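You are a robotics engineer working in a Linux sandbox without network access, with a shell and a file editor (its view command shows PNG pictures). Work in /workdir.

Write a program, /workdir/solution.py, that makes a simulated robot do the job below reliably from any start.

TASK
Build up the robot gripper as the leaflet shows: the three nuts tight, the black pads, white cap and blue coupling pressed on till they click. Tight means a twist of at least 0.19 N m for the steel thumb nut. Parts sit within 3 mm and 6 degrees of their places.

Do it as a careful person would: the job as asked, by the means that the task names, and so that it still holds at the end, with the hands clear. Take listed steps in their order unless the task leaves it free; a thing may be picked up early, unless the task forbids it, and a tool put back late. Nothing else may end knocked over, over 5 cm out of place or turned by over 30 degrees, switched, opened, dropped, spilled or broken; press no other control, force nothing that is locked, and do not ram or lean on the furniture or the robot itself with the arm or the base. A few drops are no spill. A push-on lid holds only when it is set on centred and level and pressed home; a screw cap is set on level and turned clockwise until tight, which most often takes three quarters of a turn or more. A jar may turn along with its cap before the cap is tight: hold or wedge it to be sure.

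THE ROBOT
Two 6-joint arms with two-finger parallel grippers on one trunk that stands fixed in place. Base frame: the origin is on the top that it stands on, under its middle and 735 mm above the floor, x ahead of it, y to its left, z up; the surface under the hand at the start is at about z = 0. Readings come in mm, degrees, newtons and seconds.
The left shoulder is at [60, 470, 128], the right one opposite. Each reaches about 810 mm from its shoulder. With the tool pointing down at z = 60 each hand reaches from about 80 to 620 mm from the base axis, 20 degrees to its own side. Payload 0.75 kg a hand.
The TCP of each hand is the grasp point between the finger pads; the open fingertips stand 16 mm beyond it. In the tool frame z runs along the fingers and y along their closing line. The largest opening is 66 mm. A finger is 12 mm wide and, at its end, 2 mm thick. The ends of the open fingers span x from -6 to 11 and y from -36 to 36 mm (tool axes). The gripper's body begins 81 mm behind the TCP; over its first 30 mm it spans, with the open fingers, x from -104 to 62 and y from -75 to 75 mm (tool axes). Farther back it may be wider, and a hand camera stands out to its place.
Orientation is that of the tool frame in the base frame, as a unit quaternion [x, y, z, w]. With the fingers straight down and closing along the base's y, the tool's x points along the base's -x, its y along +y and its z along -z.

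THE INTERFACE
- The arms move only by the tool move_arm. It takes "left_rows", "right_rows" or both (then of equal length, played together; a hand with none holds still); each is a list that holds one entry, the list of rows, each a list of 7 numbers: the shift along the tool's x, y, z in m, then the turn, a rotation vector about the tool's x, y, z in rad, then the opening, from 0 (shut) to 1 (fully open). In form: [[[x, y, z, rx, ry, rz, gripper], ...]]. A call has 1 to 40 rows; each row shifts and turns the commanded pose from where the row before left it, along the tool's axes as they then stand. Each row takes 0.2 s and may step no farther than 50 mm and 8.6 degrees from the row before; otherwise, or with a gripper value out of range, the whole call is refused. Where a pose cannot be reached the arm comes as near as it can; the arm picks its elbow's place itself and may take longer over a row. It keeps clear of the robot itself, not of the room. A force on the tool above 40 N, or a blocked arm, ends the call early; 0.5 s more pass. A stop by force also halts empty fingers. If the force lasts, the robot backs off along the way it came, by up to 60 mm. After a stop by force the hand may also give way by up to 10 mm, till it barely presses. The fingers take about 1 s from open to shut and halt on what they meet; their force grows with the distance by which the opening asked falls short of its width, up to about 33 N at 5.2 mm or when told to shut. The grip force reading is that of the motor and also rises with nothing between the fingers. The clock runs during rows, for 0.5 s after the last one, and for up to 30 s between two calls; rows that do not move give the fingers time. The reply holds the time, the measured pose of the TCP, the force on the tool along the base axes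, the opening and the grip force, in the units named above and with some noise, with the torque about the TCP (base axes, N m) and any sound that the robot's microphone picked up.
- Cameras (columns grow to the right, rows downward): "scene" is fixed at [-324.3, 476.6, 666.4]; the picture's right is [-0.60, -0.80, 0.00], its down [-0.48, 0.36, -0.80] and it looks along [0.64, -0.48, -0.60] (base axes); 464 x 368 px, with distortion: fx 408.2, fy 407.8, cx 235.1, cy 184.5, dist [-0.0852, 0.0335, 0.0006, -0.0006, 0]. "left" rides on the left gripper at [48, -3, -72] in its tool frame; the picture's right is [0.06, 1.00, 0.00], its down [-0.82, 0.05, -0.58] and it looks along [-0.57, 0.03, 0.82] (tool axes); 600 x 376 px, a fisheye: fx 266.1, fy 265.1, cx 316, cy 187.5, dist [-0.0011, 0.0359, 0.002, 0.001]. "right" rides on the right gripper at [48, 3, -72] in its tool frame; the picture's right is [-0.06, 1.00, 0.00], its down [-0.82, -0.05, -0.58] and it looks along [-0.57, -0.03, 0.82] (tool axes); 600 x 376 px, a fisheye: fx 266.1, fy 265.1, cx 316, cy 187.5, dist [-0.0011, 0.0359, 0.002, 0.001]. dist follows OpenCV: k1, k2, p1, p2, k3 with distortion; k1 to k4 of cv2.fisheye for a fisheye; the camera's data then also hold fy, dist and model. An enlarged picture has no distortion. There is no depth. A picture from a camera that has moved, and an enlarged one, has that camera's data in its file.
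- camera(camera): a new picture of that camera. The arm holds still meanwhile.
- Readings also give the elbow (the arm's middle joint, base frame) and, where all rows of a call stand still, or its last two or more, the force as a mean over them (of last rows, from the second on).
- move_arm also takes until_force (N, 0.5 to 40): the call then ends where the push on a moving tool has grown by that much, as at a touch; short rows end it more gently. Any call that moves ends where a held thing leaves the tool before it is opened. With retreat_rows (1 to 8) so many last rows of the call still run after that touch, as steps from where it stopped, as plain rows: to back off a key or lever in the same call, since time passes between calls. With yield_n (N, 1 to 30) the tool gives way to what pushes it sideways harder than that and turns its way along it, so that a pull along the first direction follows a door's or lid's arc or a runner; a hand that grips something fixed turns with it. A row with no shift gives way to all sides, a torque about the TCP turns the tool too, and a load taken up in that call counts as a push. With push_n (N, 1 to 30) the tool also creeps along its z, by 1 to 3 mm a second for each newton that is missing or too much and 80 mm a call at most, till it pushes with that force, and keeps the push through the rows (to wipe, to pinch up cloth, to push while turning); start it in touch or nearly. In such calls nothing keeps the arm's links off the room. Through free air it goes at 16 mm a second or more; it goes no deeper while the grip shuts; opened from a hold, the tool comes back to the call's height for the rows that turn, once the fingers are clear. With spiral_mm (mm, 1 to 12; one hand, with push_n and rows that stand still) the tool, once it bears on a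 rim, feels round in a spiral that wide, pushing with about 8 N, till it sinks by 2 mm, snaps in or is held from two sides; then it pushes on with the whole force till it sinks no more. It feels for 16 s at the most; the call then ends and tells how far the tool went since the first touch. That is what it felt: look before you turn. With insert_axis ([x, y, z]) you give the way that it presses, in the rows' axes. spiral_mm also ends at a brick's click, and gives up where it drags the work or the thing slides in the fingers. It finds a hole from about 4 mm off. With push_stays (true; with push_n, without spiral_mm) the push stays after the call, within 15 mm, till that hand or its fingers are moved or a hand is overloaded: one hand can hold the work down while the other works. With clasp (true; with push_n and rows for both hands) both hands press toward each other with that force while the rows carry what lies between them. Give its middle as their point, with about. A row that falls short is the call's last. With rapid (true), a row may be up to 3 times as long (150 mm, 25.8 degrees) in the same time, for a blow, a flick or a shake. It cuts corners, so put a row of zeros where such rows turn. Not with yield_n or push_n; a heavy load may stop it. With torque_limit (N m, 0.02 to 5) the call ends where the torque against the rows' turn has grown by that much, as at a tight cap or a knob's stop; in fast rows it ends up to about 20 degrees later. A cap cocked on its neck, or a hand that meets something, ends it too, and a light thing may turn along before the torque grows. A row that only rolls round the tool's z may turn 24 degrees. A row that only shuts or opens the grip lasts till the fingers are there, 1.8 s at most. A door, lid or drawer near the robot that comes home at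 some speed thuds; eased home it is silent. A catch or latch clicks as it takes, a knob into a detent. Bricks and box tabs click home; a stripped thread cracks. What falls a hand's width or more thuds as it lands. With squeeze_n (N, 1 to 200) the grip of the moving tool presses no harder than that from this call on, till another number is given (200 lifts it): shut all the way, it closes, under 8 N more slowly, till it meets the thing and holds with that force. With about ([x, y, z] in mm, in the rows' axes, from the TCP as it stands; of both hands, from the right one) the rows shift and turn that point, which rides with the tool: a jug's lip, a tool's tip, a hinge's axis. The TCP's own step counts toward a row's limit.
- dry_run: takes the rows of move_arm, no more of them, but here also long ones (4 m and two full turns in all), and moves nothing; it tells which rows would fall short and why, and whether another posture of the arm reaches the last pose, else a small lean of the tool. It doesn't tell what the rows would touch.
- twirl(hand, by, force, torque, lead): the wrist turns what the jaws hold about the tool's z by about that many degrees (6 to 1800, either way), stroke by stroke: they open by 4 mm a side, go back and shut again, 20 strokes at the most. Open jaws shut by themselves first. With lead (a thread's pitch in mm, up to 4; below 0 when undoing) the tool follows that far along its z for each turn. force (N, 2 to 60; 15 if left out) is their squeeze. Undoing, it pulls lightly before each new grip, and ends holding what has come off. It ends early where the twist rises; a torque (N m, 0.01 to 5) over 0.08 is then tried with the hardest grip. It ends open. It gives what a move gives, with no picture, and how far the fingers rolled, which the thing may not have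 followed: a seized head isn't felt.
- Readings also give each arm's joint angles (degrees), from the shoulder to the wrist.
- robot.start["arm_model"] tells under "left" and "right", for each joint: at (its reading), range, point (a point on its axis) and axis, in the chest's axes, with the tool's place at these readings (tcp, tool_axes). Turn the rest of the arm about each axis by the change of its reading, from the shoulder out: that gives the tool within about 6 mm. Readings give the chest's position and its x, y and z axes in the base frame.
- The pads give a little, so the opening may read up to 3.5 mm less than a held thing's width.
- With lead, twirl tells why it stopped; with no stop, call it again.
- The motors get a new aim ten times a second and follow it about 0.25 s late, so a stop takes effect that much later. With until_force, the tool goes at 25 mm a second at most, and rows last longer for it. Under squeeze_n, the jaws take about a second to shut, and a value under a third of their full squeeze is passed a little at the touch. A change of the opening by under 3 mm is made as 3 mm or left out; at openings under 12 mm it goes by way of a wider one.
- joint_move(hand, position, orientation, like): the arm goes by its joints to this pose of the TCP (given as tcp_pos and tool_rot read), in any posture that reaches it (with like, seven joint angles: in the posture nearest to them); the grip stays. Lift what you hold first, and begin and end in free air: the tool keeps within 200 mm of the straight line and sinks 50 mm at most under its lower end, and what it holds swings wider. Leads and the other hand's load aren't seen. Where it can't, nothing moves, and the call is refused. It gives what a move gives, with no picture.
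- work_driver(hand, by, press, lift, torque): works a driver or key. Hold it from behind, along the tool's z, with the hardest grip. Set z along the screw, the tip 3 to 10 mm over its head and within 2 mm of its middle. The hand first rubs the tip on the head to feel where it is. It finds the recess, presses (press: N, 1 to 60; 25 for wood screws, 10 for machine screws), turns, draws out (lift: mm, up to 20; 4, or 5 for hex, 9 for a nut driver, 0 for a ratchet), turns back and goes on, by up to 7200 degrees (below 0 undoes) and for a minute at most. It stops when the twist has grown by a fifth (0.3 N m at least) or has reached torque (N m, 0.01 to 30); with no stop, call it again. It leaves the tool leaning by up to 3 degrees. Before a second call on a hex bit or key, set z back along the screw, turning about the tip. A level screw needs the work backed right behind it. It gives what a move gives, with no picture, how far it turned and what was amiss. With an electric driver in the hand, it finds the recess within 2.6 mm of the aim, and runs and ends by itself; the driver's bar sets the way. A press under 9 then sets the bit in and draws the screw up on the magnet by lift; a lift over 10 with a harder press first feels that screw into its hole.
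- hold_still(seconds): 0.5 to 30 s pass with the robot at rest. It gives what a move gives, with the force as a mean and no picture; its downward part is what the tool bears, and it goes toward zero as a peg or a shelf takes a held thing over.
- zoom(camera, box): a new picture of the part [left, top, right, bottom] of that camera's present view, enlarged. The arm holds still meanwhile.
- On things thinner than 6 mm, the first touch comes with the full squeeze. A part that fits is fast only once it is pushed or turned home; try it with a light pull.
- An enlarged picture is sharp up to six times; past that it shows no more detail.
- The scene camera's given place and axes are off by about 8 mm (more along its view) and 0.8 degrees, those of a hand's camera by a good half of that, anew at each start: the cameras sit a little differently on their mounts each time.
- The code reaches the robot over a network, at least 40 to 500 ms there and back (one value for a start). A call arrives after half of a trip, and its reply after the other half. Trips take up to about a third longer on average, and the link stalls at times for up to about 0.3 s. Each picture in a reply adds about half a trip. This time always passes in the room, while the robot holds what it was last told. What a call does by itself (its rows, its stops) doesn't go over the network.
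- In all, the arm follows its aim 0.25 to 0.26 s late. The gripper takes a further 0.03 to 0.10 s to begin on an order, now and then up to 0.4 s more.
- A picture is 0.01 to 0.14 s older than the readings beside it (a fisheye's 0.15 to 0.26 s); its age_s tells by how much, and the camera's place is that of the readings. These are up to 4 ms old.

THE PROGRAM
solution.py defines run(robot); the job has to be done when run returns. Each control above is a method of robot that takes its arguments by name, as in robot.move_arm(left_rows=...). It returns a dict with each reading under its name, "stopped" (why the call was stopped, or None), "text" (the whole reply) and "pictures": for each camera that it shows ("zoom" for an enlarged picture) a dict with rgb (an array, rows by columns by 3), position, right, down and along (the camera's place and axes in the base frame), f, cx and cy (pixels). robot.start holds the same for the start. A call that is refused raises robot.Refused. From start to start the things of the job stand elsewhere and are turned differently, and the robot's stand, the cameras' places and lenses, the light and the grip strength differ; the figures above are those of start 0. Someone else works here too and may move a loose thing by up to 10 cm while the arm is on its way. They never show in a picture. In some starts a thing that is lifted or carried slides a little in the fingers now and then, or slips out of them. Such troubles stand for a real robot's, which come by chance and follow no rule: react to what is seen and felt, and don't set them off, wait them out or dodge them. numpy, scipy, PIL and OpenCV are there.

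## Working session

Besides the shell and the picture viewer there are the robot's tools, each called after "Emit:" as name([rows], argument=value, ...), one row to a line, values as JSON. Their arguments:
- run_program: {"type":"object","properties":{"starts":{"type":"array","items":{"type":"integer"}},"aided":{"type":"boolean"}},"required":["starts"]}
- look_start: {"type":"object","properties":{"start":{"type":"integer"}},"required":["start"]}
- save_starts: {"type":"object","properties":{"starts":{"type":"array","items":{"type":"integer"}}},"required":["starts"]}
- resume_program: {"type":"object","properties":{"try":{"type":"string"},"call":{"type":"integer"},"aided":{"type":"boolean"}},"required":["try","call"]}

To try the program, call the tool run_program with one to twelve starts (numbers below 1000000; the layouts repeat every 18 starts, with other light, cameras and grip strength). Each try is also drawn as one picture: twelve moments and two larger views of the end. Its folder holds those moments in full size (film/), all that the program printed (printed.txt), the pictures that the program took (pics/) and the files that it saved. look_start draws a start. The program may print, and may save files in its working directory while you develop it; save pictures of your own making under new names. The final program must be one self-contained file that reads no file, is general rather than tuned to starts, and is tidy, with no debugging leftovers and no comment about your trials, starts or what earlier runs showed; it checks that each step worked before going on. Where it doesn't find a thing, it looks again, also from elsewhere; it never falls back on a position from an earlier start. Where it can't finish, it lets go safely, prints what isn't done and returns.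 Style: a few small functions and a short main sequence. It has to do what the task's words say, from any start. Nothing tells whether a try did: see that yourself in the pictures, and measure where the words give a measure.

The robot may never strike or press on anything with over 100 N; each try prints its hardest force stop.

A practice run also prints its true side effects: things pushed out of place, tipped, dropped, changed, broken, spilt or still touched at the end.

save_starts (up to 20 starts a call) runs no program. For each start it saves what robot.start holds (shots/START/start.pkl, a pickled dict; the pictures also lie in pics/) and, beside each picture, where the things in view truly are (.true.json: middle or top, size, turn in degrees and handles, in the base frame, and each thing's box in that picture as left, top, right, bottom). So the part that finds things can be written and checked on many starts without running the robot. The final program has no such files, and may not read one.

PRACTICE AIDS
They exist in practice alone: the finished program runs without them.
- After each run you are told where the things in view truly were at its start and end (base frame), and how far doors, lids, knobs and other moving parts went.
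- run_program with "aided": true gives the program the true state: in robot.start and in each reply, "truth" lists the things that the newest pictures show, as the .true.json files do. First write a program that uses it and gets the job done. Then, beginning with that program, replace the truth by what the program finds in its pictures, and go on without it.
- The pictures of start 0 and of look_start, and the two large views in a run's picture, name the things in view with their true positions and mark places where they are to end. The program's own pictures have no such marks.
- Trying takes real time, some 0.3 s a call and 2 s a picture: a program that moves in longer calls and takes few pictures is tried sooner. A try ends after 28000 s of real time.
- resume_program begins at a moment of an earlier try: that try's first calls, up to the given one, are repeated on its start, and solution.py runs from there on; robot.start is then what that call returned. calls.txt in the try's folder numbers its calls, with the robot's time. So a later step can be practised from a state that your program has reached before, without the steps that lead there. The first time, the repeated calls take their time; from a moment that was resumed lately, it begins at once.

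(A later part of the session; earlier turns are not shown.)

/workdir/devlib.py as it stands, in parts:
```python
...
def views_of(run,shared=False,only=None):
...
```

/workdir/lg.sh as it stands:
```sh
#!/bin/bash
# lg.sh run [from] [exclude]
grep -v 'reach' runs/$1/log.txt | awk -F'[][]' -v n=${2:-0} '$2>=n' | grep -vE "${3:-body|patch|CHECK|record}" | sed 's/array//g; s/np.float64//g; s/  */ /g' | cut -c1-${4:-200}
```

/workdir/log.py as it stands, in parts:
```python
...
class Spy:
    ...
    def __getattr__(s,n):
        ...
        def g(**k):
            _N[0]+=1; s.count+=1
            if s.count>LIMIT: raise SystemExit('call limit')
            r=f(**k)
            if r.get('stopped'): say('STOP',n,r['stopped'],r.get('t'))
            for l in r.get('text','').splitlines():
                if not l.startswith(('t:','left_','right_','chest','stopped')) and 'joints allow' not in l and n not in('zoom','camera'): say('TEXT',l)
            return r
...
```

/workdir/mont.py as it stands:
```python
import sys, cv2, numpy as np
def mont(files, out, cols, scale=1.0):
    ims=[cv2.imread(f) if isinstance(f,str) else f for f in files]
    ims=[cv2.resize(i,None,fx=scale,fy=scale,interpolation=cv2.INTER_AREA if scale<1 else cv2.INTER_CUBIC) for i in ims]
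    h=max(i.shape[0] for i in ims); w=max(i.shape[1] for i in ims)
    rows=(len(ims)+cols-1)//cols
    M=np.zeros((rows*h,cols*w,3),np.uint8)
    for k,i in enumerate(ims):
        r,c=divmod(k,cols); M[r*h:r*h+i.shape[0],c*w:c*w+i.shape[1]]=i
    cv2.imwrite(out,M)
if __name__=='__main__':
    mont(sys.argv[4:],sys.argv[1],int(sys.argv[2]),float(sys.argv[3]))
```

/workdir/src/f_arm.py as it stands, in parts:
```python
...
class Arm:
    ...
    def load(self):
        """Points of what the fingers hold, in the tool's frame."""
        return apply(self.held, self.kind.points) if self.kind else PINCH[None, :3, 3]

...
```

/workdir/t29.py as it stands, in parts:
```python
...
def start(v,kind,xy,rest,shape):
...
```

```bash
cd /workdir; sed -n 1,30p v/mon.log | cut -c1-110; for s in 0 1 2 3 11 13; do grep CHECKPOINT runs/026_start$s/log.txt | tail -1; done; for s in 0 2; do echo "=== $s"; grep -E 'BLOCKED|MISHAP|STOP|==|twist|TEXT' runs/026_start$s/log.txt | sed 's/; the commanded.*//; s/  */ /g' | cut -c1-150 | head -64; done
```

```text
[824] CHECKPOINT 17 t 1578.0 1849.6 cpu 248 mem 337 21:15:41
[1187] CHECKPOINT 17 t 2353.0 2465.1 cpu 352 mem 339 21:27:58
[833] CHECKPOINT 14h t 1763.1 1791.3 cpu 208 mem 337 21:14:20
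[943] CHECKPOINT 19 t 680.1 1964.7 cpu 233 mem 338 21:17:02
[877] CHECKPOINT 11i t 1278.5 2010.7 cpu 322 mem 338 21:17:04
[596] CHECKPOINT 10i t 1294.2 1244.2 cpu 187 mem 338 21:05:38
=== 0
[69] == base jaw base jaw 2 left 29 [116.31 69.03 22.33]
[97] == base jaw base jaw 1 left 44 [216.93 98.14 23.18]
[123] == base jaw base jaw 3 left 56 [121.5 293.29 23.51]
[149] == brass dowel brass dowel 3 right 22 [400.36 -78.31 10.73]
[180] == brass dowel brass dowel 2 right 23 [ 414.12 -263.64 10.1 ]
[206] == brass dowel brass dowel 1 left 37 [418.45 2.77 10.62]
[231] == red finger red finger 2 left 2 [286.79 229.68 8.02]
[262] == red finger red finger 1 left 18 [132.2 197.3 6.84]
[291] == red finger red finger 3 left 90 [334.69 82.62 7.35]
[320] == thumb nut thumb nut 1 right 1 [ 343.08 -163. 8.36]
[402] STOP move_arm stopped in row 18 (right hand): the torque grew by the amount asked
[424] twist [0. 0. 0.04 0.09 0.11 0.05 0.12 0.15 0.18 0.23 0.2 0.21 0.25 0.23 0.29 0.29 0.27 0.3 0.3 ] 3.0 24.3
[428] == thumb nut thumb nut 3 right 1 [ 448.28 -356.69 7.85]
[504] STOP move_arm stopped in row 20 (right hand): the torque grew by the amount asked
[527] twist [0. 0. 0.07 0.17 0.22 0.21 0.2 0.16 0.13 0.12 0.16 0.11 0.09 0.06 0.13 0.23 0.24 0.26 0.29 0.27] 3.7 24.3
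[531] == thumb nut thumb nut 2 right 3 [ 342.63 -412.3 7.43]
[611] STOP move_arm stopped in row 17 (right hand): the torque grew by the amount asked
[625] twist [0. 0. 0.05 0.15 0.14 0.22 0.2 0.28 0.28 0.28 0.32] 3.0 24.3
[629] == spring spring left 10 [403.93 132.87 12.7 ]
[663] == yellow star yellow star left 3 [477.1 233.01 4.08]
[692] == blue coupling blue coupling right 257 [ 285.47 -105.83 7.62]
[695] == blue coupling None right 425 [ 288.07 -104.93 8.39]
[718] == blue coupling blue coupling right 73 [ 90. -200. 8.]
[747] TEXT heard: snap
[751] == white cap white cap right 2 [180.3 -74.45 6.86]
[781] TEXT heard: snap
[785] == black pad black pad 2 right 81 [ 351.74 -347.21 8.8 ]
[820] TEXT heard: snap
[824] == black pad black pad 1 right 88 [ 432.45 -186.75 8.91]
[825] TEXT right hand out of reach, approached as far as the arm can: row 22 (row 22: joint 5 at its end (1 is at the shoulder); short by 12.0 mm and 
[827] TEXT right hand out of reach, approached as far as the arm can: row 1 (row 1: joint 5 at its end (1 is at the shoulder); short by 17.0 mm and 2.
[828] MISHAP row 15 steps farther than a row can; nothing moved
[830] TEXT right hand out of reach, approached as far as the arm can: row 1 (row 1: joint 5 at its end (1 is at the shoulder); short by 14.0 mm and 2.
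[831] MISHAP row 17 steps farther than a row can; nothing moved
[833] TEXT right hand out of reach, approached as far as the arm can: row 1 (row 1: joint 5 at its end (1 is at the shoulder); short by 12.0 mm and 2.
[834] TEXT right hand out of reach, approached as far as the arm can: row 13 (row 13: joint 5 at its end (1 is at the shoulder); short by 8.0 mm and 3
[835] == black pad black pad 1 right 88 [ 432.45 -186.75 8.91]
[836] TEXT right hand out of reach, approached as far as the arm can: row 5 (row 5: joint 5 at its end (1 is at the shoulder); short by 10.0 mm and 3.
[838] TEXT right hand out of reach, approached as far as the arm can: row 4 (row 4: joint 5 at its end (1 is at the shoulder); short by 6.0 mm and 1.0
[839] MISHAP row 21 steps farther than a row can; nothing moved
[842] MISHAP row 18 steps farther than a row can; nothing moved
[844] TEXT right hand out of reach, approached as far as the arm can: row 1 (row 1: joint 5 at its end (1 is at the shoulder); short by 11.0 mm and 1.
[845] MISHAP row 15 steps farther than a row can; nothing moved
[847] TEXT right hand out of reach, approached as far as the arm can: row 1 (row 1: joint 5 at its end (1 is at the shoulder); short by 34.0 mm and 5.
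[848] TEXT right hand out of reach, approached as far as the arm can: row 1 (row 1: joint 5 at its end (1 is at the shoulder); short by 12.0 mm and 4.
[849] == black pad black pad 1 right 88 [ 432.45 -186.75 8.91]
[850] TEXT right hand out of reach, approached as far as the arm can: row 1 (row 1: joint 5 at its end (1 is at the shoulder); short by 10.0 mm and 3.
[852] TEXT right hand out of reach, approached as far as the arm can: row 1 (row 1: joint 5 at its end (1 is at the shoulder); short by 12.0 mm and 7.
[853] TEXT right hand out of reach, approached as far as the arm can: row 2 (row 2: joint 5 at its end (1 is at the shoulder); short by 5.0 mm and 5.0
[854] MISHAP row 16 steps farther than a row can; nothing moved
[856] TEXT right hand out of reach, approached as far as the arm can: row 1 (row 1: joint 5 at its end (1 is at the shoulder); short by 21.0 mm and 4.
[857] MISHAP row 11 steps farther than a row can; nothing moved
[859] TEXT right hand out of reach, approached as far as the arm can: row 3 (row 3: joint 5 at its end (1 is at the shoulder); short by 7.0 mm and 8.0
[860] MISHAP row 18 steps farther than a row can; nothing moved
[862] TEXT right hand out of reach, approached as far as the arm can: row 3 (row 3: joint 5 at its end (1 is at the shoulder); short by 4.0 mm and 3.0
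[863] MISHAP row 19 steps farther than a row can; nothing moved
[866] MISHAP row 20 steps farther than a row can; nothing moved
[869] MISHAP row 21 steps farther than a row can; nothing moved
[871] TEXT heard: pop
[872] MISHAP row 19 steps farther than a row can; nothing moved
[874] STOP move_arm stopped in row 6 (right hand): the force on the tool passed its limit at 40 N (the readings are from after the stop)
[874] TEXT stops so far: 1, the hardest at 40 N
[874] MISHAP stopped in row 6 (right hand): the force on the tool passed its limit at 40 N (the readings are from after the stop)
[875] TEXT stops so far: 1, the hardest at 40 N
=== 2
[65] == base jaw base jaw 3 right 29 [147.16 -18.75 23.11]
[97] == base jaw base jaw 2 left 30 [161.8 225.89 23.76]
[131] == base jaw base jaw 1 right 31 [ 112.28 -180.81 23.3 ]
[159] == brass dowel brass dowel 3 right 22 [ 403.57 -354.73 10.62]
[186] == brass dowel brass dowel 2 right 23 [ 170.26 -256.05 10.52]
[211] BLOCKED
[224] == brass dowel brass dowel 1 right 23 [ 317.68 -148.8 10.75]
[249] == red finger red finger 2 left 2 [473.95 292.89 6.83]
[288] == red finger red finger 1 right 17 [ 165.12 -109.49 5.25]
[335] == red finger red finger 3 left 30 [393.21 52.01 6. ]
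[369] == thumb nut thumb nut 1 right 1 [ 434.82 -263.19 7.57]
[464] STOP move_arm stopped in row 16 (right hand): the torque grew by the amount asked
[487] twist [0. 0. 0.1 0.2 0.22 0.19 0.25 0.3 0.28 0.27 0.3 0.24 0.26 0.24 0.18 0.24 0.18 0.14 0.17 0.14] 1.2 24.3
[491] == thumb nut thumb nut 2 right 1 [ 366.14 -300.34 7.88]
[588] STOP move_arm stopped in row 15 (right hand): the torque grew by the amount asked
[610] twist [0. 0. 0.06 0.17 0.13 0.14 0.11 0.11 0.19 0.18 0.26 0.27 0.26 0.29 0.31 0.35] 2.3 24.3
[614] == thumb nut thumb nut 3 right 0 [ 325.42 -381.36 7.44]
[697] STOP move_arm stopped in row 19 (right hand): the torque grew by the amount asked
[716] twist [0. 0. 0.02 0.12 0.09 0.07 0.15 0.09 0.14 0.15 0.18 0.27 0.26 0.27 0.31 0.33] 2.2 24.3
[720] == spring spring right 41 [367.06 -26.23 12.94]
[727] STOP move_arm stopped in row 8 (right hand): the force on the tool passed its limit at 40 N (the readings are from after the stop)
[727] TEXT stops so far: 1, the hardest at 40 N
[727] MISHAP stopped in row 8 (right hand): the force on the tool passed its limit at 40 N (the readings are from after the stop)
[728] TEXT stops so far: 1, the hardest at 40 N
[729] TEXT stops so far: 1, the hardest at 40 N
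[730] TEXT stops so far: 1, the hardest at 40 N
[731] == spring spring right 60 [365.63 -22.95 11.94]
[732] TEXT stops so far: 1, the hardest at 40 N
[734] TEXT stops so far: 1, the hardest at 40 N
[735] TEXT stops so far: 1, the hardest at 40 N
[737] TEXT stops so far: 1, the hardest at 40 N
[738] TEXT stops so far: 1, the hardest at 40 N
[739] TEXT stops so far: 1, the hardest at 40 N
[740] TEXT stops so far: 1, the hardest at 40 N
[741] TEXT stops so far: 1, the hardest at 40 N
[742] TEXT stops so far: 1, the hardest at 40 N
[743] TEXT stops so far: 1, the hardest at 40 N
[744] TEXT stops so far: 1, the hardest at 40 N
[745] TEXT stops so far: 1, the hardest at 40 N
[746] TEXT stops so far: 1, the hardest at 40 N
[748] TEXT stops so far: 1, the hardest at 40 N
[749] TEXT stops so far: 1, the hardest at 40 N
[752] TEXT stops so far: 1, the hardest at 40 N
[753] TEXT stops so far: 1, the hardest at 40 N
[754] TEXT stops so far: 1, the hardest at 40 N
[755] TEXT stops so far: 1, the hardest at 40 N
[756] TEXT stops so far: 1, the hardest at 40 N
[759] TEXT stops so far: 1, the hardest at 40 N
[760] TEXT stops so far: 1, the hardest at 40 N
[761] TEXT stops so far: 1, the hardest at 40 N
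[763] TEXT stops so far: 1, the hardest at 40 N
[764] TEXT stops so far: 1, the hardest at 40 N
[765] TEXT stops so far: 1, the hardest at 40 N
[766] TEXT stops so far: 1, the hardest at 40 N
[768] TEXT stops so far: 1, the hardest at 40 N
[769] TEXT stops so far: 1, the hardest at 40 N
[770] TEXT stops so far: 1, the hardest at 40 N
[771] TEXT stops so far: 1, the hardest at 40 N
[772] TEXT stops so far: 1, the hardest at 40 N
[773] TEXT stops so far: 1, the hardest at 40 N
[775] TEXT stops so far: 1, the hardest at 40 N
[776] TEXT stops so far: 1, the hardest at 40 N
[777] TEXT stops so far: 1, the hardest at 40 N
[778] TEXT stops so far: 1, the hardest at 40 Nsed: can't read v/mon.log: No such file or directory
```

```bash
cd /workdir; sed -i "s/'chest','stopped'))/'chest','stopped','stops so far'))/" log.py; sed -i 's/grep -v .reach. runs/grep -vE "  reach |stops so far" runs/' lg.sh; ./lg.sh 026_start0 812 'xxx' 330 | head -30; python3 - <<'EOF'
import pickle, numpy as np
s=pickle.load(open('shots/0/start.pkl','rb'))
for side in('left','right'): print([j['range'] for j in s['arm_model'][side]['joints']] if 'joints' in s['arm_model'][side] else s['arm_model'][side])
st=pickle.load(open('runs/026_start0/ck_17.pkl','rb'))
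np.set_printoptions(precision=2,suppress=True)
for k,a in st['arms'].items(): print(k,a['aimed'],a['lead'],a['errors'])
EOF
```

```text
[812] lower 6.6 [-0. -0.53 9.16 0.28 0.08] [-0.7, 2.0, 2.2] 2
[813] lower 0.5 [-0.19 -0.22 7.99 0.09 -0.14] [-1.6, -0.9, 5.7] 2
[814] push [-0.54 0.19 5.44] 110.0 [-1.6, 1.5, 3.6] 2
[814] CHECKPOINT 16i t 1578.0 1837.4 cpu 247 mem 337 21:15:25
[815] push [-0.54 0.05 6.24] 107.8 [-1.8, 4.1, 6.6] 2
[816] push [-0.71 0.02 9.13] 107.7 [-2.7, 2.5, 9.3] 2
[817] push [-0.8 0.11 12.12] 107.7 [-3.0, -1.9, 11.0] 2
[818] push [-0.78 0.19 15.01] 107.5 [-4.1, -6.1, 14.1] 2
[819] push [-0.95 0.06 17.79] 107.3 [-3.0, 0.2, 16.5] 2
[820] TEXT heard: snap
[820] push [-0.95 -0.15 20.29] 106.8 [-5.8, -6.2, 18.0] 3
[824] body [-0.57 0.25 -0.87 0.07 0.07 0.52] 0.73
[824] inspect [-0.56 -0.12 -0.38 0.31 -0.21 0. ] 0.8
[824] record base jaw 2 [ 0.78 -0.4 0. 0. 0. -0.51] 0.36
[824] record brass dowel 2 [ 0.08 0.3 -0. 0. 0. -0.05] 0.0
[824] record red finger 2 [-0.19 -1.19 0. 0. -0. 0.64] 0.72
[824] record thumb nut 2 [ 0.11 -0.99 -0.01 0.01 0.01 -1.2 ] 0.83
[824] record black pad 2 [-0. -1.54 -0.02 0. 0. 1.04] 0.79
[824] CHECKPOINT 17 t 1578.0 1849.6 cpu 248 mem 337 21:15:41
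[824] == black pad black pad 1 right 88 [ 432.45 -186.75 8.91]
[825] TEXT right hand out of reach, approached as far as the arm can: row 22 (row 22: joint 5 at its end (1 is at the shoulder); short by 12.0 mm and 6.0 degrees)
[826] patch 826 [ 430. -190.] 706 black pad 0.68 1.0 ((0.89), 0.44, 1.0)
[826] seen 0.79 [ 432.45 -186.75 8.91] right cost 88 g0 w16.5 take 60 tilt 52 open 12 put 28 tilt 38 open 12
[827] TEXT right hand out of reach, approached as far as the arm can: row 1 (row 1: joint 5 at its end (1 is at the shoulder); short by 17.0 mm and 2.0 degrees)
[828] MISHAP row 15 steps farther than a row can; nothing moved
[830] TEXT right hand out of reach, approached as far as the arm can: row 1 (row 1: joint 5 at its end (1 is at the shoulder); short by 14.0 mm and 2.0 degrees)
[831] MISHAP row 17 steps farther than a row can; nothing moved
[833] TEXT right hand out of reach, approached as far as the arm can: row 1 (row 1: joint 5 at its end (1 is at the shoulder); short by 12.0 mm and 2.0 degrees)
[834] TEXT right hand out of reach, approached as far as the arm can: row 13 (row 13: joint 5 at its end (1 is at the shoulder); short by 8.0 mm and 3.0 degrees)
[835] patch 835 [452. -70.] 483 black pad 0.69 1.0 ((0.74), 0.36, 1.0)
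{'at': [52.61, 21.13, 0.0, 55.65, 0.02, 104.21, 52.22], 'range': [[-175.0, 175.0], [-104.0, 70.0], [0.0, 0.0], [2.0, 178.0], [-175.0, 175.0], [-105.0, 126.0], [-175.0, 175.0]], 'point': [[60.0, 470.0, -48.0], [60.0, 470.0, 0.0], [60.0, 470.0, 0.0], [159.4, 340.0, 258.4], [277.6, 185.3, 304.2], [336.7, 107.9, 327.1], [335.6, 109.3, 222.3]], 'axis': [[0.0, 0.0, -1.0], [0.7946, 0.6072, 0.0], [0.0, 0.0, 0.0], [0.7946, 0.6072, 0.0], [-0.5911, 0.7735, -0.2288], [0.7946, 0.6071, -0.0003], [0.0106, -0.0133, 0.9999]], 'slides': [False, False, False, False, False, False, False], 'tcp': [334.7, 110.6, 127.3], 'tool_axes': [[-0.9999, 0.006, 0.0099], [0.0062, 0.9999, 0.0133], [-0.0098, 0.0133, -0.9999]]}
{'at': [50.32, 6.88, 0.0, 75.93, -0.01, 98.03, 50.04], 'range': [[-175.0, 175.0], [-104.0, 70.0], [0.0, 0.0], [2.0, 178.0], [-175.0, 175.0], [-105.0, 126.0], [-175.0, 175.0]], 'point': [[60.0, -470.0, -48.0], [60.0, -470.0, 0.0], [60.0, -470.0, 0.0], [120.7, -396.8, 290.7], [247.4, -244.1, 315.7], [310.7, -167.7, 328.3], [309.8, -168.9, 223.5]], 'axis': [[0.0, 0.0, 1.0], [-0.7697, 0.6384, 0.0], [0.0, 0.0, 0.0], [-0.7697, 0.6384, 0.0], [0.6334, 0.7636, 0.1251], [-0.7697, 0.6385, -0.0002], [-0.0093, -0.0115, -0.9999]], 'slides': [False, False, False, False, False, False, False], 'tcp': [308.9, -170.0, 128.5], 'tool_axes': [[-1.0, -0.0041, 0.0086], [-0.0042, 0.9999, -0.0115], [-0.0085, -0.0115, -0.9999]]}
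left [  5. -25. 110.   0.  95.   0.] [ 0.1  -0.55  0.26 -0.3   0.31  0.66] [ 0.14 -0.13 -0.24 -0.78  0.49  1.2   1.48 -4.04  6.93 -0.18  0.25 -0.14]
right [ 84.47  50.27  47.15 -55.88 106.33 108.15] [-1.1   2.67 -2.48  2.33  2.67  0.7 ] [-0.96 -0.31 -0.22  2.77  0.25  0.8  -1.58 -1.71 12.45  0.21  0.11 -0.13]
```

```bash
cd /workdir; cat > ev.sh <<'EOF'
#!/bin/bash
# events of a run
grep -E 'BLOCKED|MISHAP|STOP|==|twist|TEXT' runs/$1/log.txt | grep -vE 'stops so far|torque grew' | awk -F'[][]' -v n=${2:-0} '$2>=n' | sed 's/; the commanded.*//; s/  */ /g; s/ hand out of reach, approached as far as the arm can//; s/(the readings are from after the stop)//;s/stopped in row//' | cut -c1-${3:-125}
EOF
chmod +x ev.sh; ./ev.sh 026_start2 720 | head -24; echo; ./ev.sh 026_start1 | grep -v twist | head -70
```

```text
[720] == spring spring right 41 [367.06 -26.23 12.94]
[727] STOP move_arm  8 (right hand): the force on the tool passed its limit at 40 N 
[727] MISHAP  8 (right hand): the force on the tool passed its limit at 40 N 
[731] == spring spring right 60 [365.63 -22.95 11.94]
[787] == yellow star yellow star left 3 [353.59 240.76 3.86]
[819] == blue coupling blue coupling right 77 [ 485.25 -327.03 7.75]
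[858] BLOCKED
[868] BLOCKED
[880] BLOCKED
[900] BLOCKED
[922] BLOCKED
[923] MISHAP the part does not go into its seat
[925] TEXT right: row 17 (row 17: joint 5 at its end (1 is at the shoulder); short by 15.0 mm and 7.0 degrees)
[933] TEXT right: row 12 (row 12: joint 5 at its end (1 is at the shoulder); short by 10.0 mm and 3.0 degrees)
[934] == blue coupling blue coupling right 83 [ 340.38 -163.53 8.43]
[939] STOP move_arm  8 (right hand): the force on the tool passed its limit at 53 N 
[939] MISHAP  8 (right hand): the force on the tool passed its limit at 53 N 
[942] TEXT right: row 20 (row 20: joint 6 at its end (1 is at the shoulder); short by 6.0 mm and 5.0 degrees)
[943] == blue coupling blue coupling right 83 [ 339.36 -162.84 7.99]
[948] STOP move_arm  3 (right hand): the force on the tool passed its limit at 42 N 
[948] MISHAP  3 (right hand): the force on the tool passed its limit at 42 N 
[951] TEXT right: row 20 (row 20: joint 6 at its end (1 is at the shoulder); short by 12.0 mm and 6.0 degrees)
[952] == blue coupling blue coupling right 83 [ 339.36 -162.84 7.99]
[957] STOP move_arm  8 (right hand): the force on the tool passed its limit at 49 N 

[65] == base jaw base jaw 2 left 30 [371.68 136.48 24.32]
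[93] == base jaw base jaw 1 left 50 [193.01 92.37 22.19]
[119] == base jaw base jaw 3 left 56 [ 76.93 255.26 21.93]
[151] == brass dowel brass dowel 3 right 22 [ 256.53 -129.51 10.65]
[176] == brass dowel brass dowel 2 left 23 [288.32 81.8 10.95]
[202] == brass dowel brass dowel 1 right 36 [413.06 -16.66 10.67]
[229] BLOCKED
[237] BLOCKED
[252] == red finger red finger 2 left 2 [326.54 221.43 7.25]
[290] == red finger red finger 1 left 29 [219.81 197.4 6.15]
[318] == red finger red finger 3 left 57 [168.03 297.37 6.71]
[346] == thumb nut thumb nut 1 right 1 [ 471.85 -198.52 7.22]
[446] == thumb nut thumb nut 2 right 1 [ 445.65 -313.77 7.39]
[550] == thumb nut thumb nut 3 right 2 [181.45 -71.91 8.02]
[561] STOP move_arm  5 (right hand): the held thing left the tool
[561] MISHAP  5 (right hand): the held thing left the tool
[565] == thumb nut thumb nut 3 right 2 [181.35 -74.83 7.61]
[685] == spring spring left 17 [352.57 42.04 10.86]
[720] == yellow star yellow star left 16 [428.13 299.06 3.7 ]
[750] == blue coupling blue coupling right 79 [ 397.69 -197.34 7.87]
[794] TEXT heard: snap
[798] == white cap white cap right 0 [ 139.6 -221.9 6.63]
[824] TEXT heard: snap
[828] == black pad black pad 1 right 94 [ 195.39 -339.02 7.96]
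[858] TEXT heard: snap
[862] MISHAP the part does not show in its seat
[866] == black pad black pad 1 right 96 [ 354.4 -193.13 6.66]
[900] STOP move_arm  8 (right hand): the force on the tool passed its limit at 40 N 
[900] MISHAP  8 (right hand): the force on the tool passed its limit at 40 N 
[911] == black pad None right 299 [ 410.11 -191.85 20.34]
[929] == black pad black pad 1 right 81 [ 410. -200. 8.15]
[946] STOP move_arm  7 (right hand): the force on the tool passed its limit at 40 N 
[946] MISHAP  7 (right hand): the force on the tool passed its limit at 40 N 
[956] == black pad black pad 1 right 77 [ 410.49 -200.14 7.54]
[975] STOP move_arm  8 (right hand): the force on the tool passed its limit at 40 N 
[975] MISHAP  8 (right hand): the force on the tool passed its limit at 40 N 
[985] == black pad black pad 1 right 74 [ 110. -240. 8.15]
[1096] MISHAP the part does not show in its seat
[1155] == black pad black pad 2 right 159 [ 310.17 -153.15 8. ]
[1183] TEXT heard: snap
[1397] == black pad None right 342 [362.74 -62.19 19.52]
[1403] MISHAP the part does not show under the fingers
[1514] TEXT right: row 7 (row 7: the arm is stretched; short by 4.0 mm and 0.0 degrees)
[1516] TEXT right: row 1 (row 1: the arm is stretched; short by 13.0 mm and 3.0 degrees)
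[1518] TEXT right: row 1 (row 1: the arm is stretched; short by 18.0 mm and 5.0 degrees)
[1521] TEXT right: row 2 (row 2: joint 6 at its end (1 is at the shoulder); short by 26.0 mm and 7.0 degrees)
[1524] TEXT right: row 1 (row 1: joint 6 at its end (1 is at the shoulder); short by 22.0 mm and 8.0 degrees)
[1527] TEXT right: row 1 (row 1: joint 6 at its end (1 is at the shoulder); short by 18.0 mm and 7.0 degrees)
[1530] TEXT right: row 1 (row 1: joint 6 at its end (1 is at the shoulder); short by 15.0 mm and 7.0 degrees)
[1533] TEXT right: row 1 (row 1: joint 6 at its end (1 is at the shoulder); short by 11.0 mm and 8.0 degrees)
[1536] TEXT right: row 1 (row 1: joint 6 at its end (1 is at the shoulder); short by 9.0 mm and 8.0 degrees)
[1537] TEXT right: row 4 (row 4: the arm is stretched; short by 5.0 mm and 3.0 degrees)
[1540] TEXT right: row 3 (row 3: joint 6 at its end (1 is at the shoulder); short by 17.0 mm and 8.0 degrees)
[1544] TEXT right: row 1 (row 1: joint 6 at its end (1 is at the shoulder); short by 10.0 mm and 5.0 degrees)
[1548] MISHAP row 6 steps farther than a row can; nothing moved
```

```bash
cd /workdir; ./ev.sh 026_start11 | head -44 | cut -c1-170; echo; ./ev.sh 026_start13 | head -50
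```

```text
[69] == base jaw base jaw 2 left 29 [145.12 109.32 23.63]
[102] == base jaw base jaw 1 left 36 [109.02 217.5 23.4 ]
[135] == base jaw base jaw 3 left 47 [270.95 133.91 24.26]
[194] == brass dowel brass dowel 2 left 22 [ 70.25 -64.29 10.62]
[226] == brass dowel brass dowel 1 left 60 [266.15 71.13 10.87]
[253] BLOCKED
[322] == brass dowel brass dowel 3 left 204 [165.19 49.8 5.13]
[328] MISHAP the part does not show under the fingers
[332] == brass dowel brass dowel 3 left 204 [165.51 46.86 5.09]
[347] MISHAP the fingers have not closed on the part
[398] == brass dowel None right 262 [167.23 44.14 4.66]
[421] == brass dowel brass dowel 3 right 159 [ 370. -360. 5.]
[453] == red finger red finger 2 left 13 [189.82 313.63 7.96]
[485] == red finger red finger 1 left 24 [327.33 180.16 5.74]
[525] == red finger red finger 3 left 29 [428.32 195.62 5.79]
[574] == thumb nut thumb nut 1 right 1 [ 186.1 -106.05 7.57]
[690] twist [0. 0. 0.1 0.15 0.17 0.19 0.19 0.19 0.19 0.2 0.21 0.05 0.09 0.13 0.14 0.13 0.17 0.18 0.22 0.26] 1.4 24.2
[706] twist [0. 0. 0.13 0.23 0.32 0.34] 2.3 24.2
[710] == thumb nut thumb nut 3 right 48 [344.37 -94.12 8.15]
[827] twist [0. 0. 0.03 0.13 0.12 0.1 0.1 0.14 0. 0.09 0.12 0.09 0.15 0.19 0.24 0.21 0.27 0.32 0.34] 2.7 24.2
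[831] == thumb nut None right 216 [ 267.52 -126.09 12.8 ]
[833] MISHAP the part is not where it was
[837] == thumb nut thumb nut 2 right 2 [ 453.22 -405.07 7.95]
[926] STOP move_arm  3 (right hand): the force on the tool passed its limit at 40 N 
[926] MISHAP  3 (right hand): the force on the tool passed its limit at 40 N 
[1028] == thumb nut None right 220 [ 263.72 -125.82 12.81]
[1030] MISHAP the part is not where it was
[1034] == thumb nut None right 213 [ 264.31 -125.06 13.07]
[1036] MISHAP the part is not where it was
[1040] == thumb nut None right 216 [ 263.78 -125.22 13.04]
[1042] MISHAP the part is not where it was
[1046] == thumb nut None right 217 [ 263.88 -125.47 13.05]
[1048] MISHAP the part is not where it was
[1052] == thumb nut None right 217 [ 264.06 -125.46 13.05]
[1054] MISHAP the part is not where it was
[1058] == thumb nut None right 217 [ 264.24 -125.59 13.05]
[1064] MISHAP the part does not show under the fingers
[1068] == thumb nut None right 211 [ 265.12 -124.86 13.03]
[1073] MISHAP the part does not show under the fingers
[1077] == thumb nut None right 214 [ 265.44 -125.25 12.89]
[1083] MISHAP the part does not show under the fingers
[1087] == thumb nut None right 219 [ 266.54 -126.49 12.94]
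[1093] MISHAP the part does not show under the fingers

[67] == base jaw base jaw 2 left 29 [311.27 142.84 23.78]
[94] == base jaw base jaw 3 right 31 [55.59 76.23 23.86]
[135] == base jaw base jaw 1 left 43 [436.6 131.11 23.65]
[178] == brass dowel brass dowel 2 left 22 [177.3 64.81 10.11]
[205] == brass dowel brass dowel 3 right 22 [ 427.56 -278.67 10.13]
[234] == brass dowel brass dowel 1 right 30 [ 150.93 -279.19 10.48]
[268] == red finger red finger 2 left 16 [184.94 312.54 6.78]
[299] == red finger red finger 1 left 28 [406.28 22.58 7.27]
[305] MISHAP the part does not show under the fingers
[309] == red finger red finger 1 left 18 [398.71 84.11 6.98]
[353] == red finger None left 246 [296.03 73.99 6.09]
[370] == red finger red finger 3 left 16 [330. 220. 7.5]
[399] == thumb nut thumb nut 3 right 2 [405.86 -43.93 7.63]
[440] MISHAP the nut does not show on its stud
[444] == thumb nut thumb nut 1 right 3 [ 311.87 -123.91 7.95]
[542] twist [0. 0. 0.07 0.15 0.15 0.15 0.15 0.18 0.18 0.23 0.2 0.24 0.22 0.23 0.27 0.27 0.32 0.3 ] 1.9 24.3
[546] == thumb nut None right 94 [ 549.19 -304.23 8.08]
[568] == thumb nut thumb nut 2 left 0 [110. -40. 7.5]
[714] MISHAP the nut does not get tight
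```

```bash
cd /workdir; ./lg.sh 026_start13 94 'patch|CHECK' 150 | awk -F'[][]' '$2<=135 || ($2>=205 && $2<=234) || ($2>=268&&$2<=299) || ($2>=370 && $2<=440)' | grep -vE 'held|  body' | head -120
```

```text
[94] body [ 0.07 0.32 -0.13 0.04 0.33 -0.09] 0.91
[94] inspect [-0.25 -0.2 -1.84 0.13 -0.78 -0.3 ] 0.8
[94] record base jaw 2 [ 0.15 0.01 -0.01 -0. 0. -0.78] 0.78
[94] == base jaw base jaw 3 right 31 [55.59 76.23 23.86]
[97] seen 0.74 [56.32 76.12 23.99] right cost 31 g27 w24 take 2 tilt 0 open 12 put 2 tilt 0 open 12
[100] closer 0.76 [ 1.08 -0.3 1.07 -0.19 -0.01 -0.38] z -0.8
[109] shut 23.4 of 24 32.8 off [-0.37 -2.02 0.46]
[115] body [ 0.16 0.32 -0.58 -0.01 0.03 -0.05] 0.87
[115] off [ 0.39 -0.45 14.49 0.28 -0.6 0.59]
[123] body [ 0.02 0.19 -0.62 -0.06 0.05 0.02] 0.86
[123] off [ 0.44 0.62 3.11 -0.02 -0.16 0. ]
[129] body [ 0.07 0.04 -0.73 -0.02 0.06 -0.09] 0.87
[129] off [-0.05 0.22 3.65 0.01 -0.18 0.05]
[130] lower 9.0 [-0.33 0.26 9.05 -0.06 -0.19] [0.3, 0.4, 1.3] 0
[131] lower 5.0 [-0.17 -0.01 7.55 -0.07 -0.21] [0.2, -1.2, 9.3] 0
[132] lower -1.5 [ 0.11 -0.26 0.24 -0.15 -0.31] [-0.6, -1.0, 5.3] 0
[135] body [ 0.5 0.66 -0.52 -0.09 0.01 -0.22] 0.85
[135] inspect [ 0.22 0.26 -0.67 0.22 -0.83 -0.09] 0.81
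[135] record base jaw 3 [ 0.71 0.37 -0.01 -0.02 0.01 -0.75] 0.79
[135] == base jaw base jaw 1 left 43 [436.6 131.11 23.65]
[205] body [ 0.27 0.03 -0.26 -0.01 0. 0.04] 0.83
[205] inspect [-0.11 -0.39 0.3 0.09 -0.21 0. ] 0.76
[205] record base jaw 2 [ 0.17 -0.07 -0. -0.01 0. -0.45] 0.79
[205] record brass dowel 2 [-0.17 -0.27 0. 0. -0. -0.78] 0.75
[205] == brass dowel brass dowel 3 right 22 [ 427.56 -278.67 10.13]
[208] seen 0.86 [ 427.56 -278.67 10.13] right cost 22 g14 w10 take 0 tilt 0 open 12 put 8 tilt 0 open 12
[212] closer 0.86 [ 0.49 -0.76 0.11 -0.18 -0.04 -0.01] z -0.5
[218] shut 8.6 of 10 32.5 off [-0.56 -0.49 -0.66]
[224] body [ 0.42 1.21 -0.83 -0.26 0.06 -0.36] 0.79
[224] off [-0.53 -0.77 11.68 -0. -0.55 -0.17]
[228] body [ 0.02 -0.05 -0.65 -0.26 0.07 -0.02] 0.81
[228] off [-0.5 -0.11 3.01 -0.01 0.2 -0.04]
[229] lower 7.6 [ 0.11 -0.08 8.72 -0.03 -0.07] [-0.3, 1.2, 4.2] 0
[230] lower 3.6 [ 0.14 -0.17 4.82 -0.02 -0.08] [0.8, 2.1, 3.1] 0
[231] lower -1.5 [ 0.26 -0.26 -0.28 -0.02 -0.21] [0.1, 2.5, 6.4] 0
[234] body [-0.16 0.14 -0.98 0.11 -0.11 0.2 ] 0.82
[234] inspect [-0.01 0.07 -0.09 0.15 -0.06 0. ] 0.82
[234] record base jaw 3 [ 0.92 0.24 -0. 0. -0.01 -0.42] 0.79
[234] record brass dowel 3 [ 0.72 0.53 -0. 0. -0. -0.75] 0.82
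[234] == brass dowel brass dowel 1 right 30 [ 150.93 -279.19 10.48]
[268] body [-0.61 0.34 -1.51 -0.03 0.09 0.16] 0.63
[268] inspect [ 0.4 -0.13 1.56 0. 0.38 0. ] 0.84
[268] record base jaw 1 [ 1.43 0.16 0.01 -0.01 0. 0.99] 0.83
[268] record brass dowel 1 [ 1.35 0.03 0.01 -0. 0.01 1.26] 0.83
[268] == red finger red finger 2 left 16 [184.94 312.54 6.78]
[271] seen 0.86 [185.33 312.44 7.38] left cost 16 g0 w22 take 16 tilt 0 open 12 put 0 tilt 0 open 12
[274] closer 0.84 [ 0.5 -0.7 0.71 0.01 0.09 -0.02] z -0.9
[278] shut 20.7 of 22 33.0 off [-0.27 0.46 -1.25]
[284] body [ 0.33 -0.91 -0.82 -0.05 0.05 -0.14] 0.83
[284] off [-1.43 -2.34 8.91 -0.17 1.01 0.15]
[289] body [ 0.09 0.02 -0.47 -0.12 0.04 0.07] 0.82
[289] off [-0.11 -0.07 2.97 -0. -0.06 -0.09]
[290] lower 25.0 [ 0.24 0.03 24.17 -0.11 -0.04] [0.3, -1.8, 2.4] 0
[291] lower 21.0 [ 0.4 0.15 21.26 -0.09 0.09] [1.0, -2.0, 2.8] 0
[292] lower 17.0 [-0.05 0.16 16.45 -0.09 0.17] [0.9, -2.4, 2.7] 0
[293] lower 13.0 [ 0.2 0.04 12.67 -0.11 -0.01] [1.4, -2.2, 3.0] 0
[294] lower 9.0 [ 0.13 0.3 8.77 -0.09 0.01] [0.3, -0.8, 2.6] 0
[295] lower 5.0 [ 0.14 0.06 4.27 -0.1 -0.01] [1.6, -3.4, 2.0] 0
[296] lower -1.5 [ 0.11 0.27 0.06 -0.07 0.19] [2.0, -2.6, 8.2] 0
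[299] body [ 0.04 0.05 0.29 -0.1 0.21 -0.09] 0.81
[299] inspect [ 0.49 0.01 -0.05 0.1 0.81 0.03] 0.87
[299] record base jaw 2 [ 0.49 0.01 0. -0.01 0. -0.58] 0.81
[299] record brass dowel 2 [-0.17 -0.27 -0. 0. 0. -0.78] 0.0
[299] record red finger 2 [ 0.77 -0.03 -0.02 0. 0.01 -0.42] 0.88
[299] == red finger red finger 1 left 28 [406.28 22.58 7.27]
[370] == red finger red finger 3 left 16 [330. 220. 7.5]
[372] seen 0.88 [329.5 219.47 6.49] left cost 29 g14 w22 take 4 tilt 8 open 12 put 12 tilt 8 open 12
[375] closer 0.84 [-0.2 -0.17 0.39 0.02 -0.19 -0.08] z -1.4
[379] shut 20.7 of 22 33.2 off [-0.17 0.33 1.02]
[385] body [ 0.18 -0.27 -0.48 -0.04 0.22 -0.02] 0.84
[385] off [-0.31 2.22 10.79 -0.07 0.51 0.23]
[389] body [-0.14 0.02 -0.6 -0.03 0.21 -0.01] 0.84
[389] off [-0.22 0.04 2.65 -0.08 0.23 0.11]
[390] lower 25.0 [-0.12 0.61 22.15 -0.05 0.26] [2.4, -5.4, 3.0] 0
[391] lower 21.0 [-0.05 0.43 17.55 -0.08 0.28] [2.5, -7.0, 2.3] 0
[392] lower 17.0 [ 0.31 0.68 14.84 0.03 0.21] [2.1, -6.4, 2.6] 0
[393] lower 13.0 [-0.18 0.62 9.05 -0.05 0.29] [1.7, -3.0, 1.2] 0
[394] lower 9.0 [-0.23 0.24 5.06 -0.1 0.33] [-1.1, 1.4, -0.6] 0
[395] lower 5.0 [ 0.22 0.31 1.65 -0.03 0.26] [-0.5, 1.9, 1.1] 0
[396] lower -1.5 [ 0.4 1.04 -0.17 0.22 0.02] [2.9, -8.0, 9.6] 0
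[399] body [ 0.16 0.09 -0.29 0.04 0.19 -0.39] 0.82
[399] inspect [-0.12 0.96 0.03 -0.64 0.11 0.24] 0.9
[399] record base jaw 3 [ 0.92 1.96 0. -0.01 -0. -0.07] 0.67
[399] record brass dowel 3 [ 0.72 0.53 -0. -0. 0. -0.75] 0.0
[399] record red finger 3 [ 0.83 1.37 0. -0. 0. -0.19] 0.89
[399] == thumb nut thumb nut 3 right 2 [405.86 -43.93 7.63]
[402] seen 0.74 [406.61 -43.58 7.47] right cost 2 g0 w26 take 1 tilt 0 open 12 put 0 tilt 0 open 12
[405] closer 0.86 [ 0.21 0.8 1.04 0.03 0.09 -0. ] z -1.1
[411] shut 24.1 of 26 33.1 off [-3.13 1.62 -1.55]
[417] body [ 0.81 0.85 -1.28 0.03 -0.02 -0.04] 0.85
[417] off [-0.58 -0.81 12.81 0.01 -0.14 0.07]
[421] body [-0.41 -0.86 -0.78 -0.02 -0.1 -0.06] 0.83
[421] off [ 0.67 0.31 3.48 -0.07 0.18 0.1 ]
[423] body [ 0.2 0.97 -1.46 0.06 -0.04 0.01] 0.84
[423] off [-0.74 0.06 4.14 -0.25 -0.04 0.19]
[424] lower 13.0 [ 0.23 -0.63 13.54 -0.18 0.17] [0.1, 1.6, 1.9] 0
[425] lower 9.0 [ 0.41 -0.54 9.74 -0.15 0.05] [0.1, 1.0, 2.5] 0
[426] lower 5.0 [ 0.35 -1.05 7.64 -0.16 0.07] [0.4, 1.2, 10.2] 0
[427] lower 3.0 [ 0.29 -1.05 7.57 -0.51 0.05] [0.9, 1.9, 13.4] 0
[431] body [-1.92 -0.06 -0.57 0.12 -0.4 -0.15] 0.63
[431] inspect [ 0.36 0.6 6.05 -0.03 0.69 -0. ] 0.76
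[440] body [ 1.28 -0.49 -0.63 0.06 -0.08 1. ] 0.43
[440] body [ 2.08 -1.18 -1.64 0.48 1.33 1.21] 0.45
[440] inspect [-0.18 -0.35 4.18 0.22 -0.14 -0. ] 0.2
[440] MISHAP the nut does not show on its stud
```

```bash
cd /workdir; awk -F'[][]' '$2>=427 && $2<=441' runs/026_start13/log.txt | cut -c1-120; sed -n 425,442p runs/026_start13/calls.txt | tr '\n' ';'; python3 - <<'EOF'
from devlib import *
V=views_of('026_start13',only={399,413,423,431,440,444,570+9,596+4,610,700,714})
ims=[]
for v in V:
    im=v.rgb[:,:,::-1].copy(); cv2.putText(im,str(v.n),(5,30),0,1,(255,255,255),2); ims.append(im)
mont(ims,'v/a.png',4,0.6)
EOF
./lg.sh 026_start13 568 'patch|CHECK|  body|held' 120 | head -60
```

```text
[427]     lower 3.0 [ 0.29 -1.05  7.57 -0.51  0.05] [0.9, 1.9, 13.4] 0
[427] CHECKPOINT 9i t 834.3 883.2 cpu 162 mem 338 20:59:57
[431]     body [-1.92 -0.06 -0.57  0.12 -0.4  -0.15] 0.63
[431]     inspect [ 0.36  0.6   6.05 -0.03  0.69 -0.  ] 0.76
[432]       reach [0.79 0.59 1.41] 0.44
[433]       reach [-0.39 -0.03  0.8 ] 0.29
[440]     body [ 1.28 -0.49 -0.63  0.06 -0.08  1.  ] 0.43
[440]     body [ 2.08 -1.18 -1.64  0.48  1.33  1.21] 0.45
[440]     inspect [-0.18 -0.35  4.18  0.22 -0.14 -0.  ] 0.2
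[440] MISHAP the nut does not show on its stud
425 881.0 s move_arm;426 882.2 s move_arm;427 883.2 s move_arm;428 889.0 s move_arm;429 890.9 s move_arm;430 899.5 s move_arm;431 899.6 s zoom;432 902.4 s move_arm;433 904.6 s move_arm;434 906.6 s move_arm;435 907.6 s move_arm;436 916.3 s move_arm;437 917.4 s move_arm;438 919.3 s move_arm;439 927.9 s move_arm;440 928.0 s zoom;441 930.3 s move_arm;442 931.9 s move_arm;[568] == thumb nut thumb nut 2 left 0 [110. -40. 7.5]
[571] seen 0.74 [110.43 -39.2 7.52] left cost 0 g0 w26 take 0 tilt 0 open 12 put 0 tilt 0 open 12
[574] closer 0.91 [ 0.19 0.07 -0.44 0.08 0.01 0. ] z 0.4
[581] shut 24.5 of 26 32.9 off [ 2.29 -0.24 0.3 ]
[587] off [-0.2 -0.48 13.21 -0.54 -0.17 0.01]
[593] off [ 0.18 0.02 2.73 0.09 -0.28 0.14]
[594] lower 13.0 [-0.58 0.19 12.74 -0.26 -0.15] [1.8, -2.0, 2.2] 0
[595] lower 9.0 [-1.17 0.37 10.03 -0.35 -0.13] [1.5, -0.9, 3.3] 0
[596] lower 5.0 [-0.89 0.42 5.74 -0.31 -0.12] [-1.2, -1.8, 6.5] 0
[597] STOP move_arm stopped in row 3 (left hand): the torque grew by the amount asked; the commanded pose is now the mea
[600] inspect [-0.37 0.16 6.66 0.04 -0.19 -0. ] 0.78
[606] STOP move_arm stopped in row 4 (left hand): the torque grew by the amount asked; the commanded pose is now the mea
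[610] inspect [-0.25 0.07 6.72 -0.1 -0.08 -0. ] 0.79
[617] inspect [-0.22 0.19 5.65 -0.21 0.03 -0. ] 0.84
[626] inspect [ 0. 0.12 6.05 -0.39 0.42 -0. ] 0.85
[633] inspect [ 0.09 0.05 6.21 -0.27 0.29 -0. ] 0.84
[640] inspect [ 0.07 0.18 6.24 -0.07 0.42 -0. ] 0.85
[647] inspect [ 0.02 0.05 6.27 -0.26 0.42 -0. ] 0.84
[654] inspect [ 0.07 0.11 6.21 -0.13 0.34 -0. ] 0.83
[661] inspect [ 0.22 0.37 5.55 -0.33 0.05 0. ] 0.8
[668] inspect [ 0.15 0.11 6.02 -0.26 0.58 -0. ] 0.84
[675] inspect [ 0.12 0.01 6.16 -0.33 0.38 -0. ] 0.84
[682] inspect [ 0.17 -0.01 6.1 -0.19 0.43 0. ] 0.83
[689] inspect [ 0.1 0.14 5.98 -0.02 0.51 0. ] 0.85
[696] inspect [ 0.19 -0.07 6.16 -0.2 0.5 -0. ] 0.83
[703] inspect [ 0.15 0.13 6.07 -0.2 0.35 -0. ] 0.84
[710] inspect [0.18 0.25 6.09 0.01 0.36 0. ] 0.83
[714] MISHAP the nut does not get tight
```

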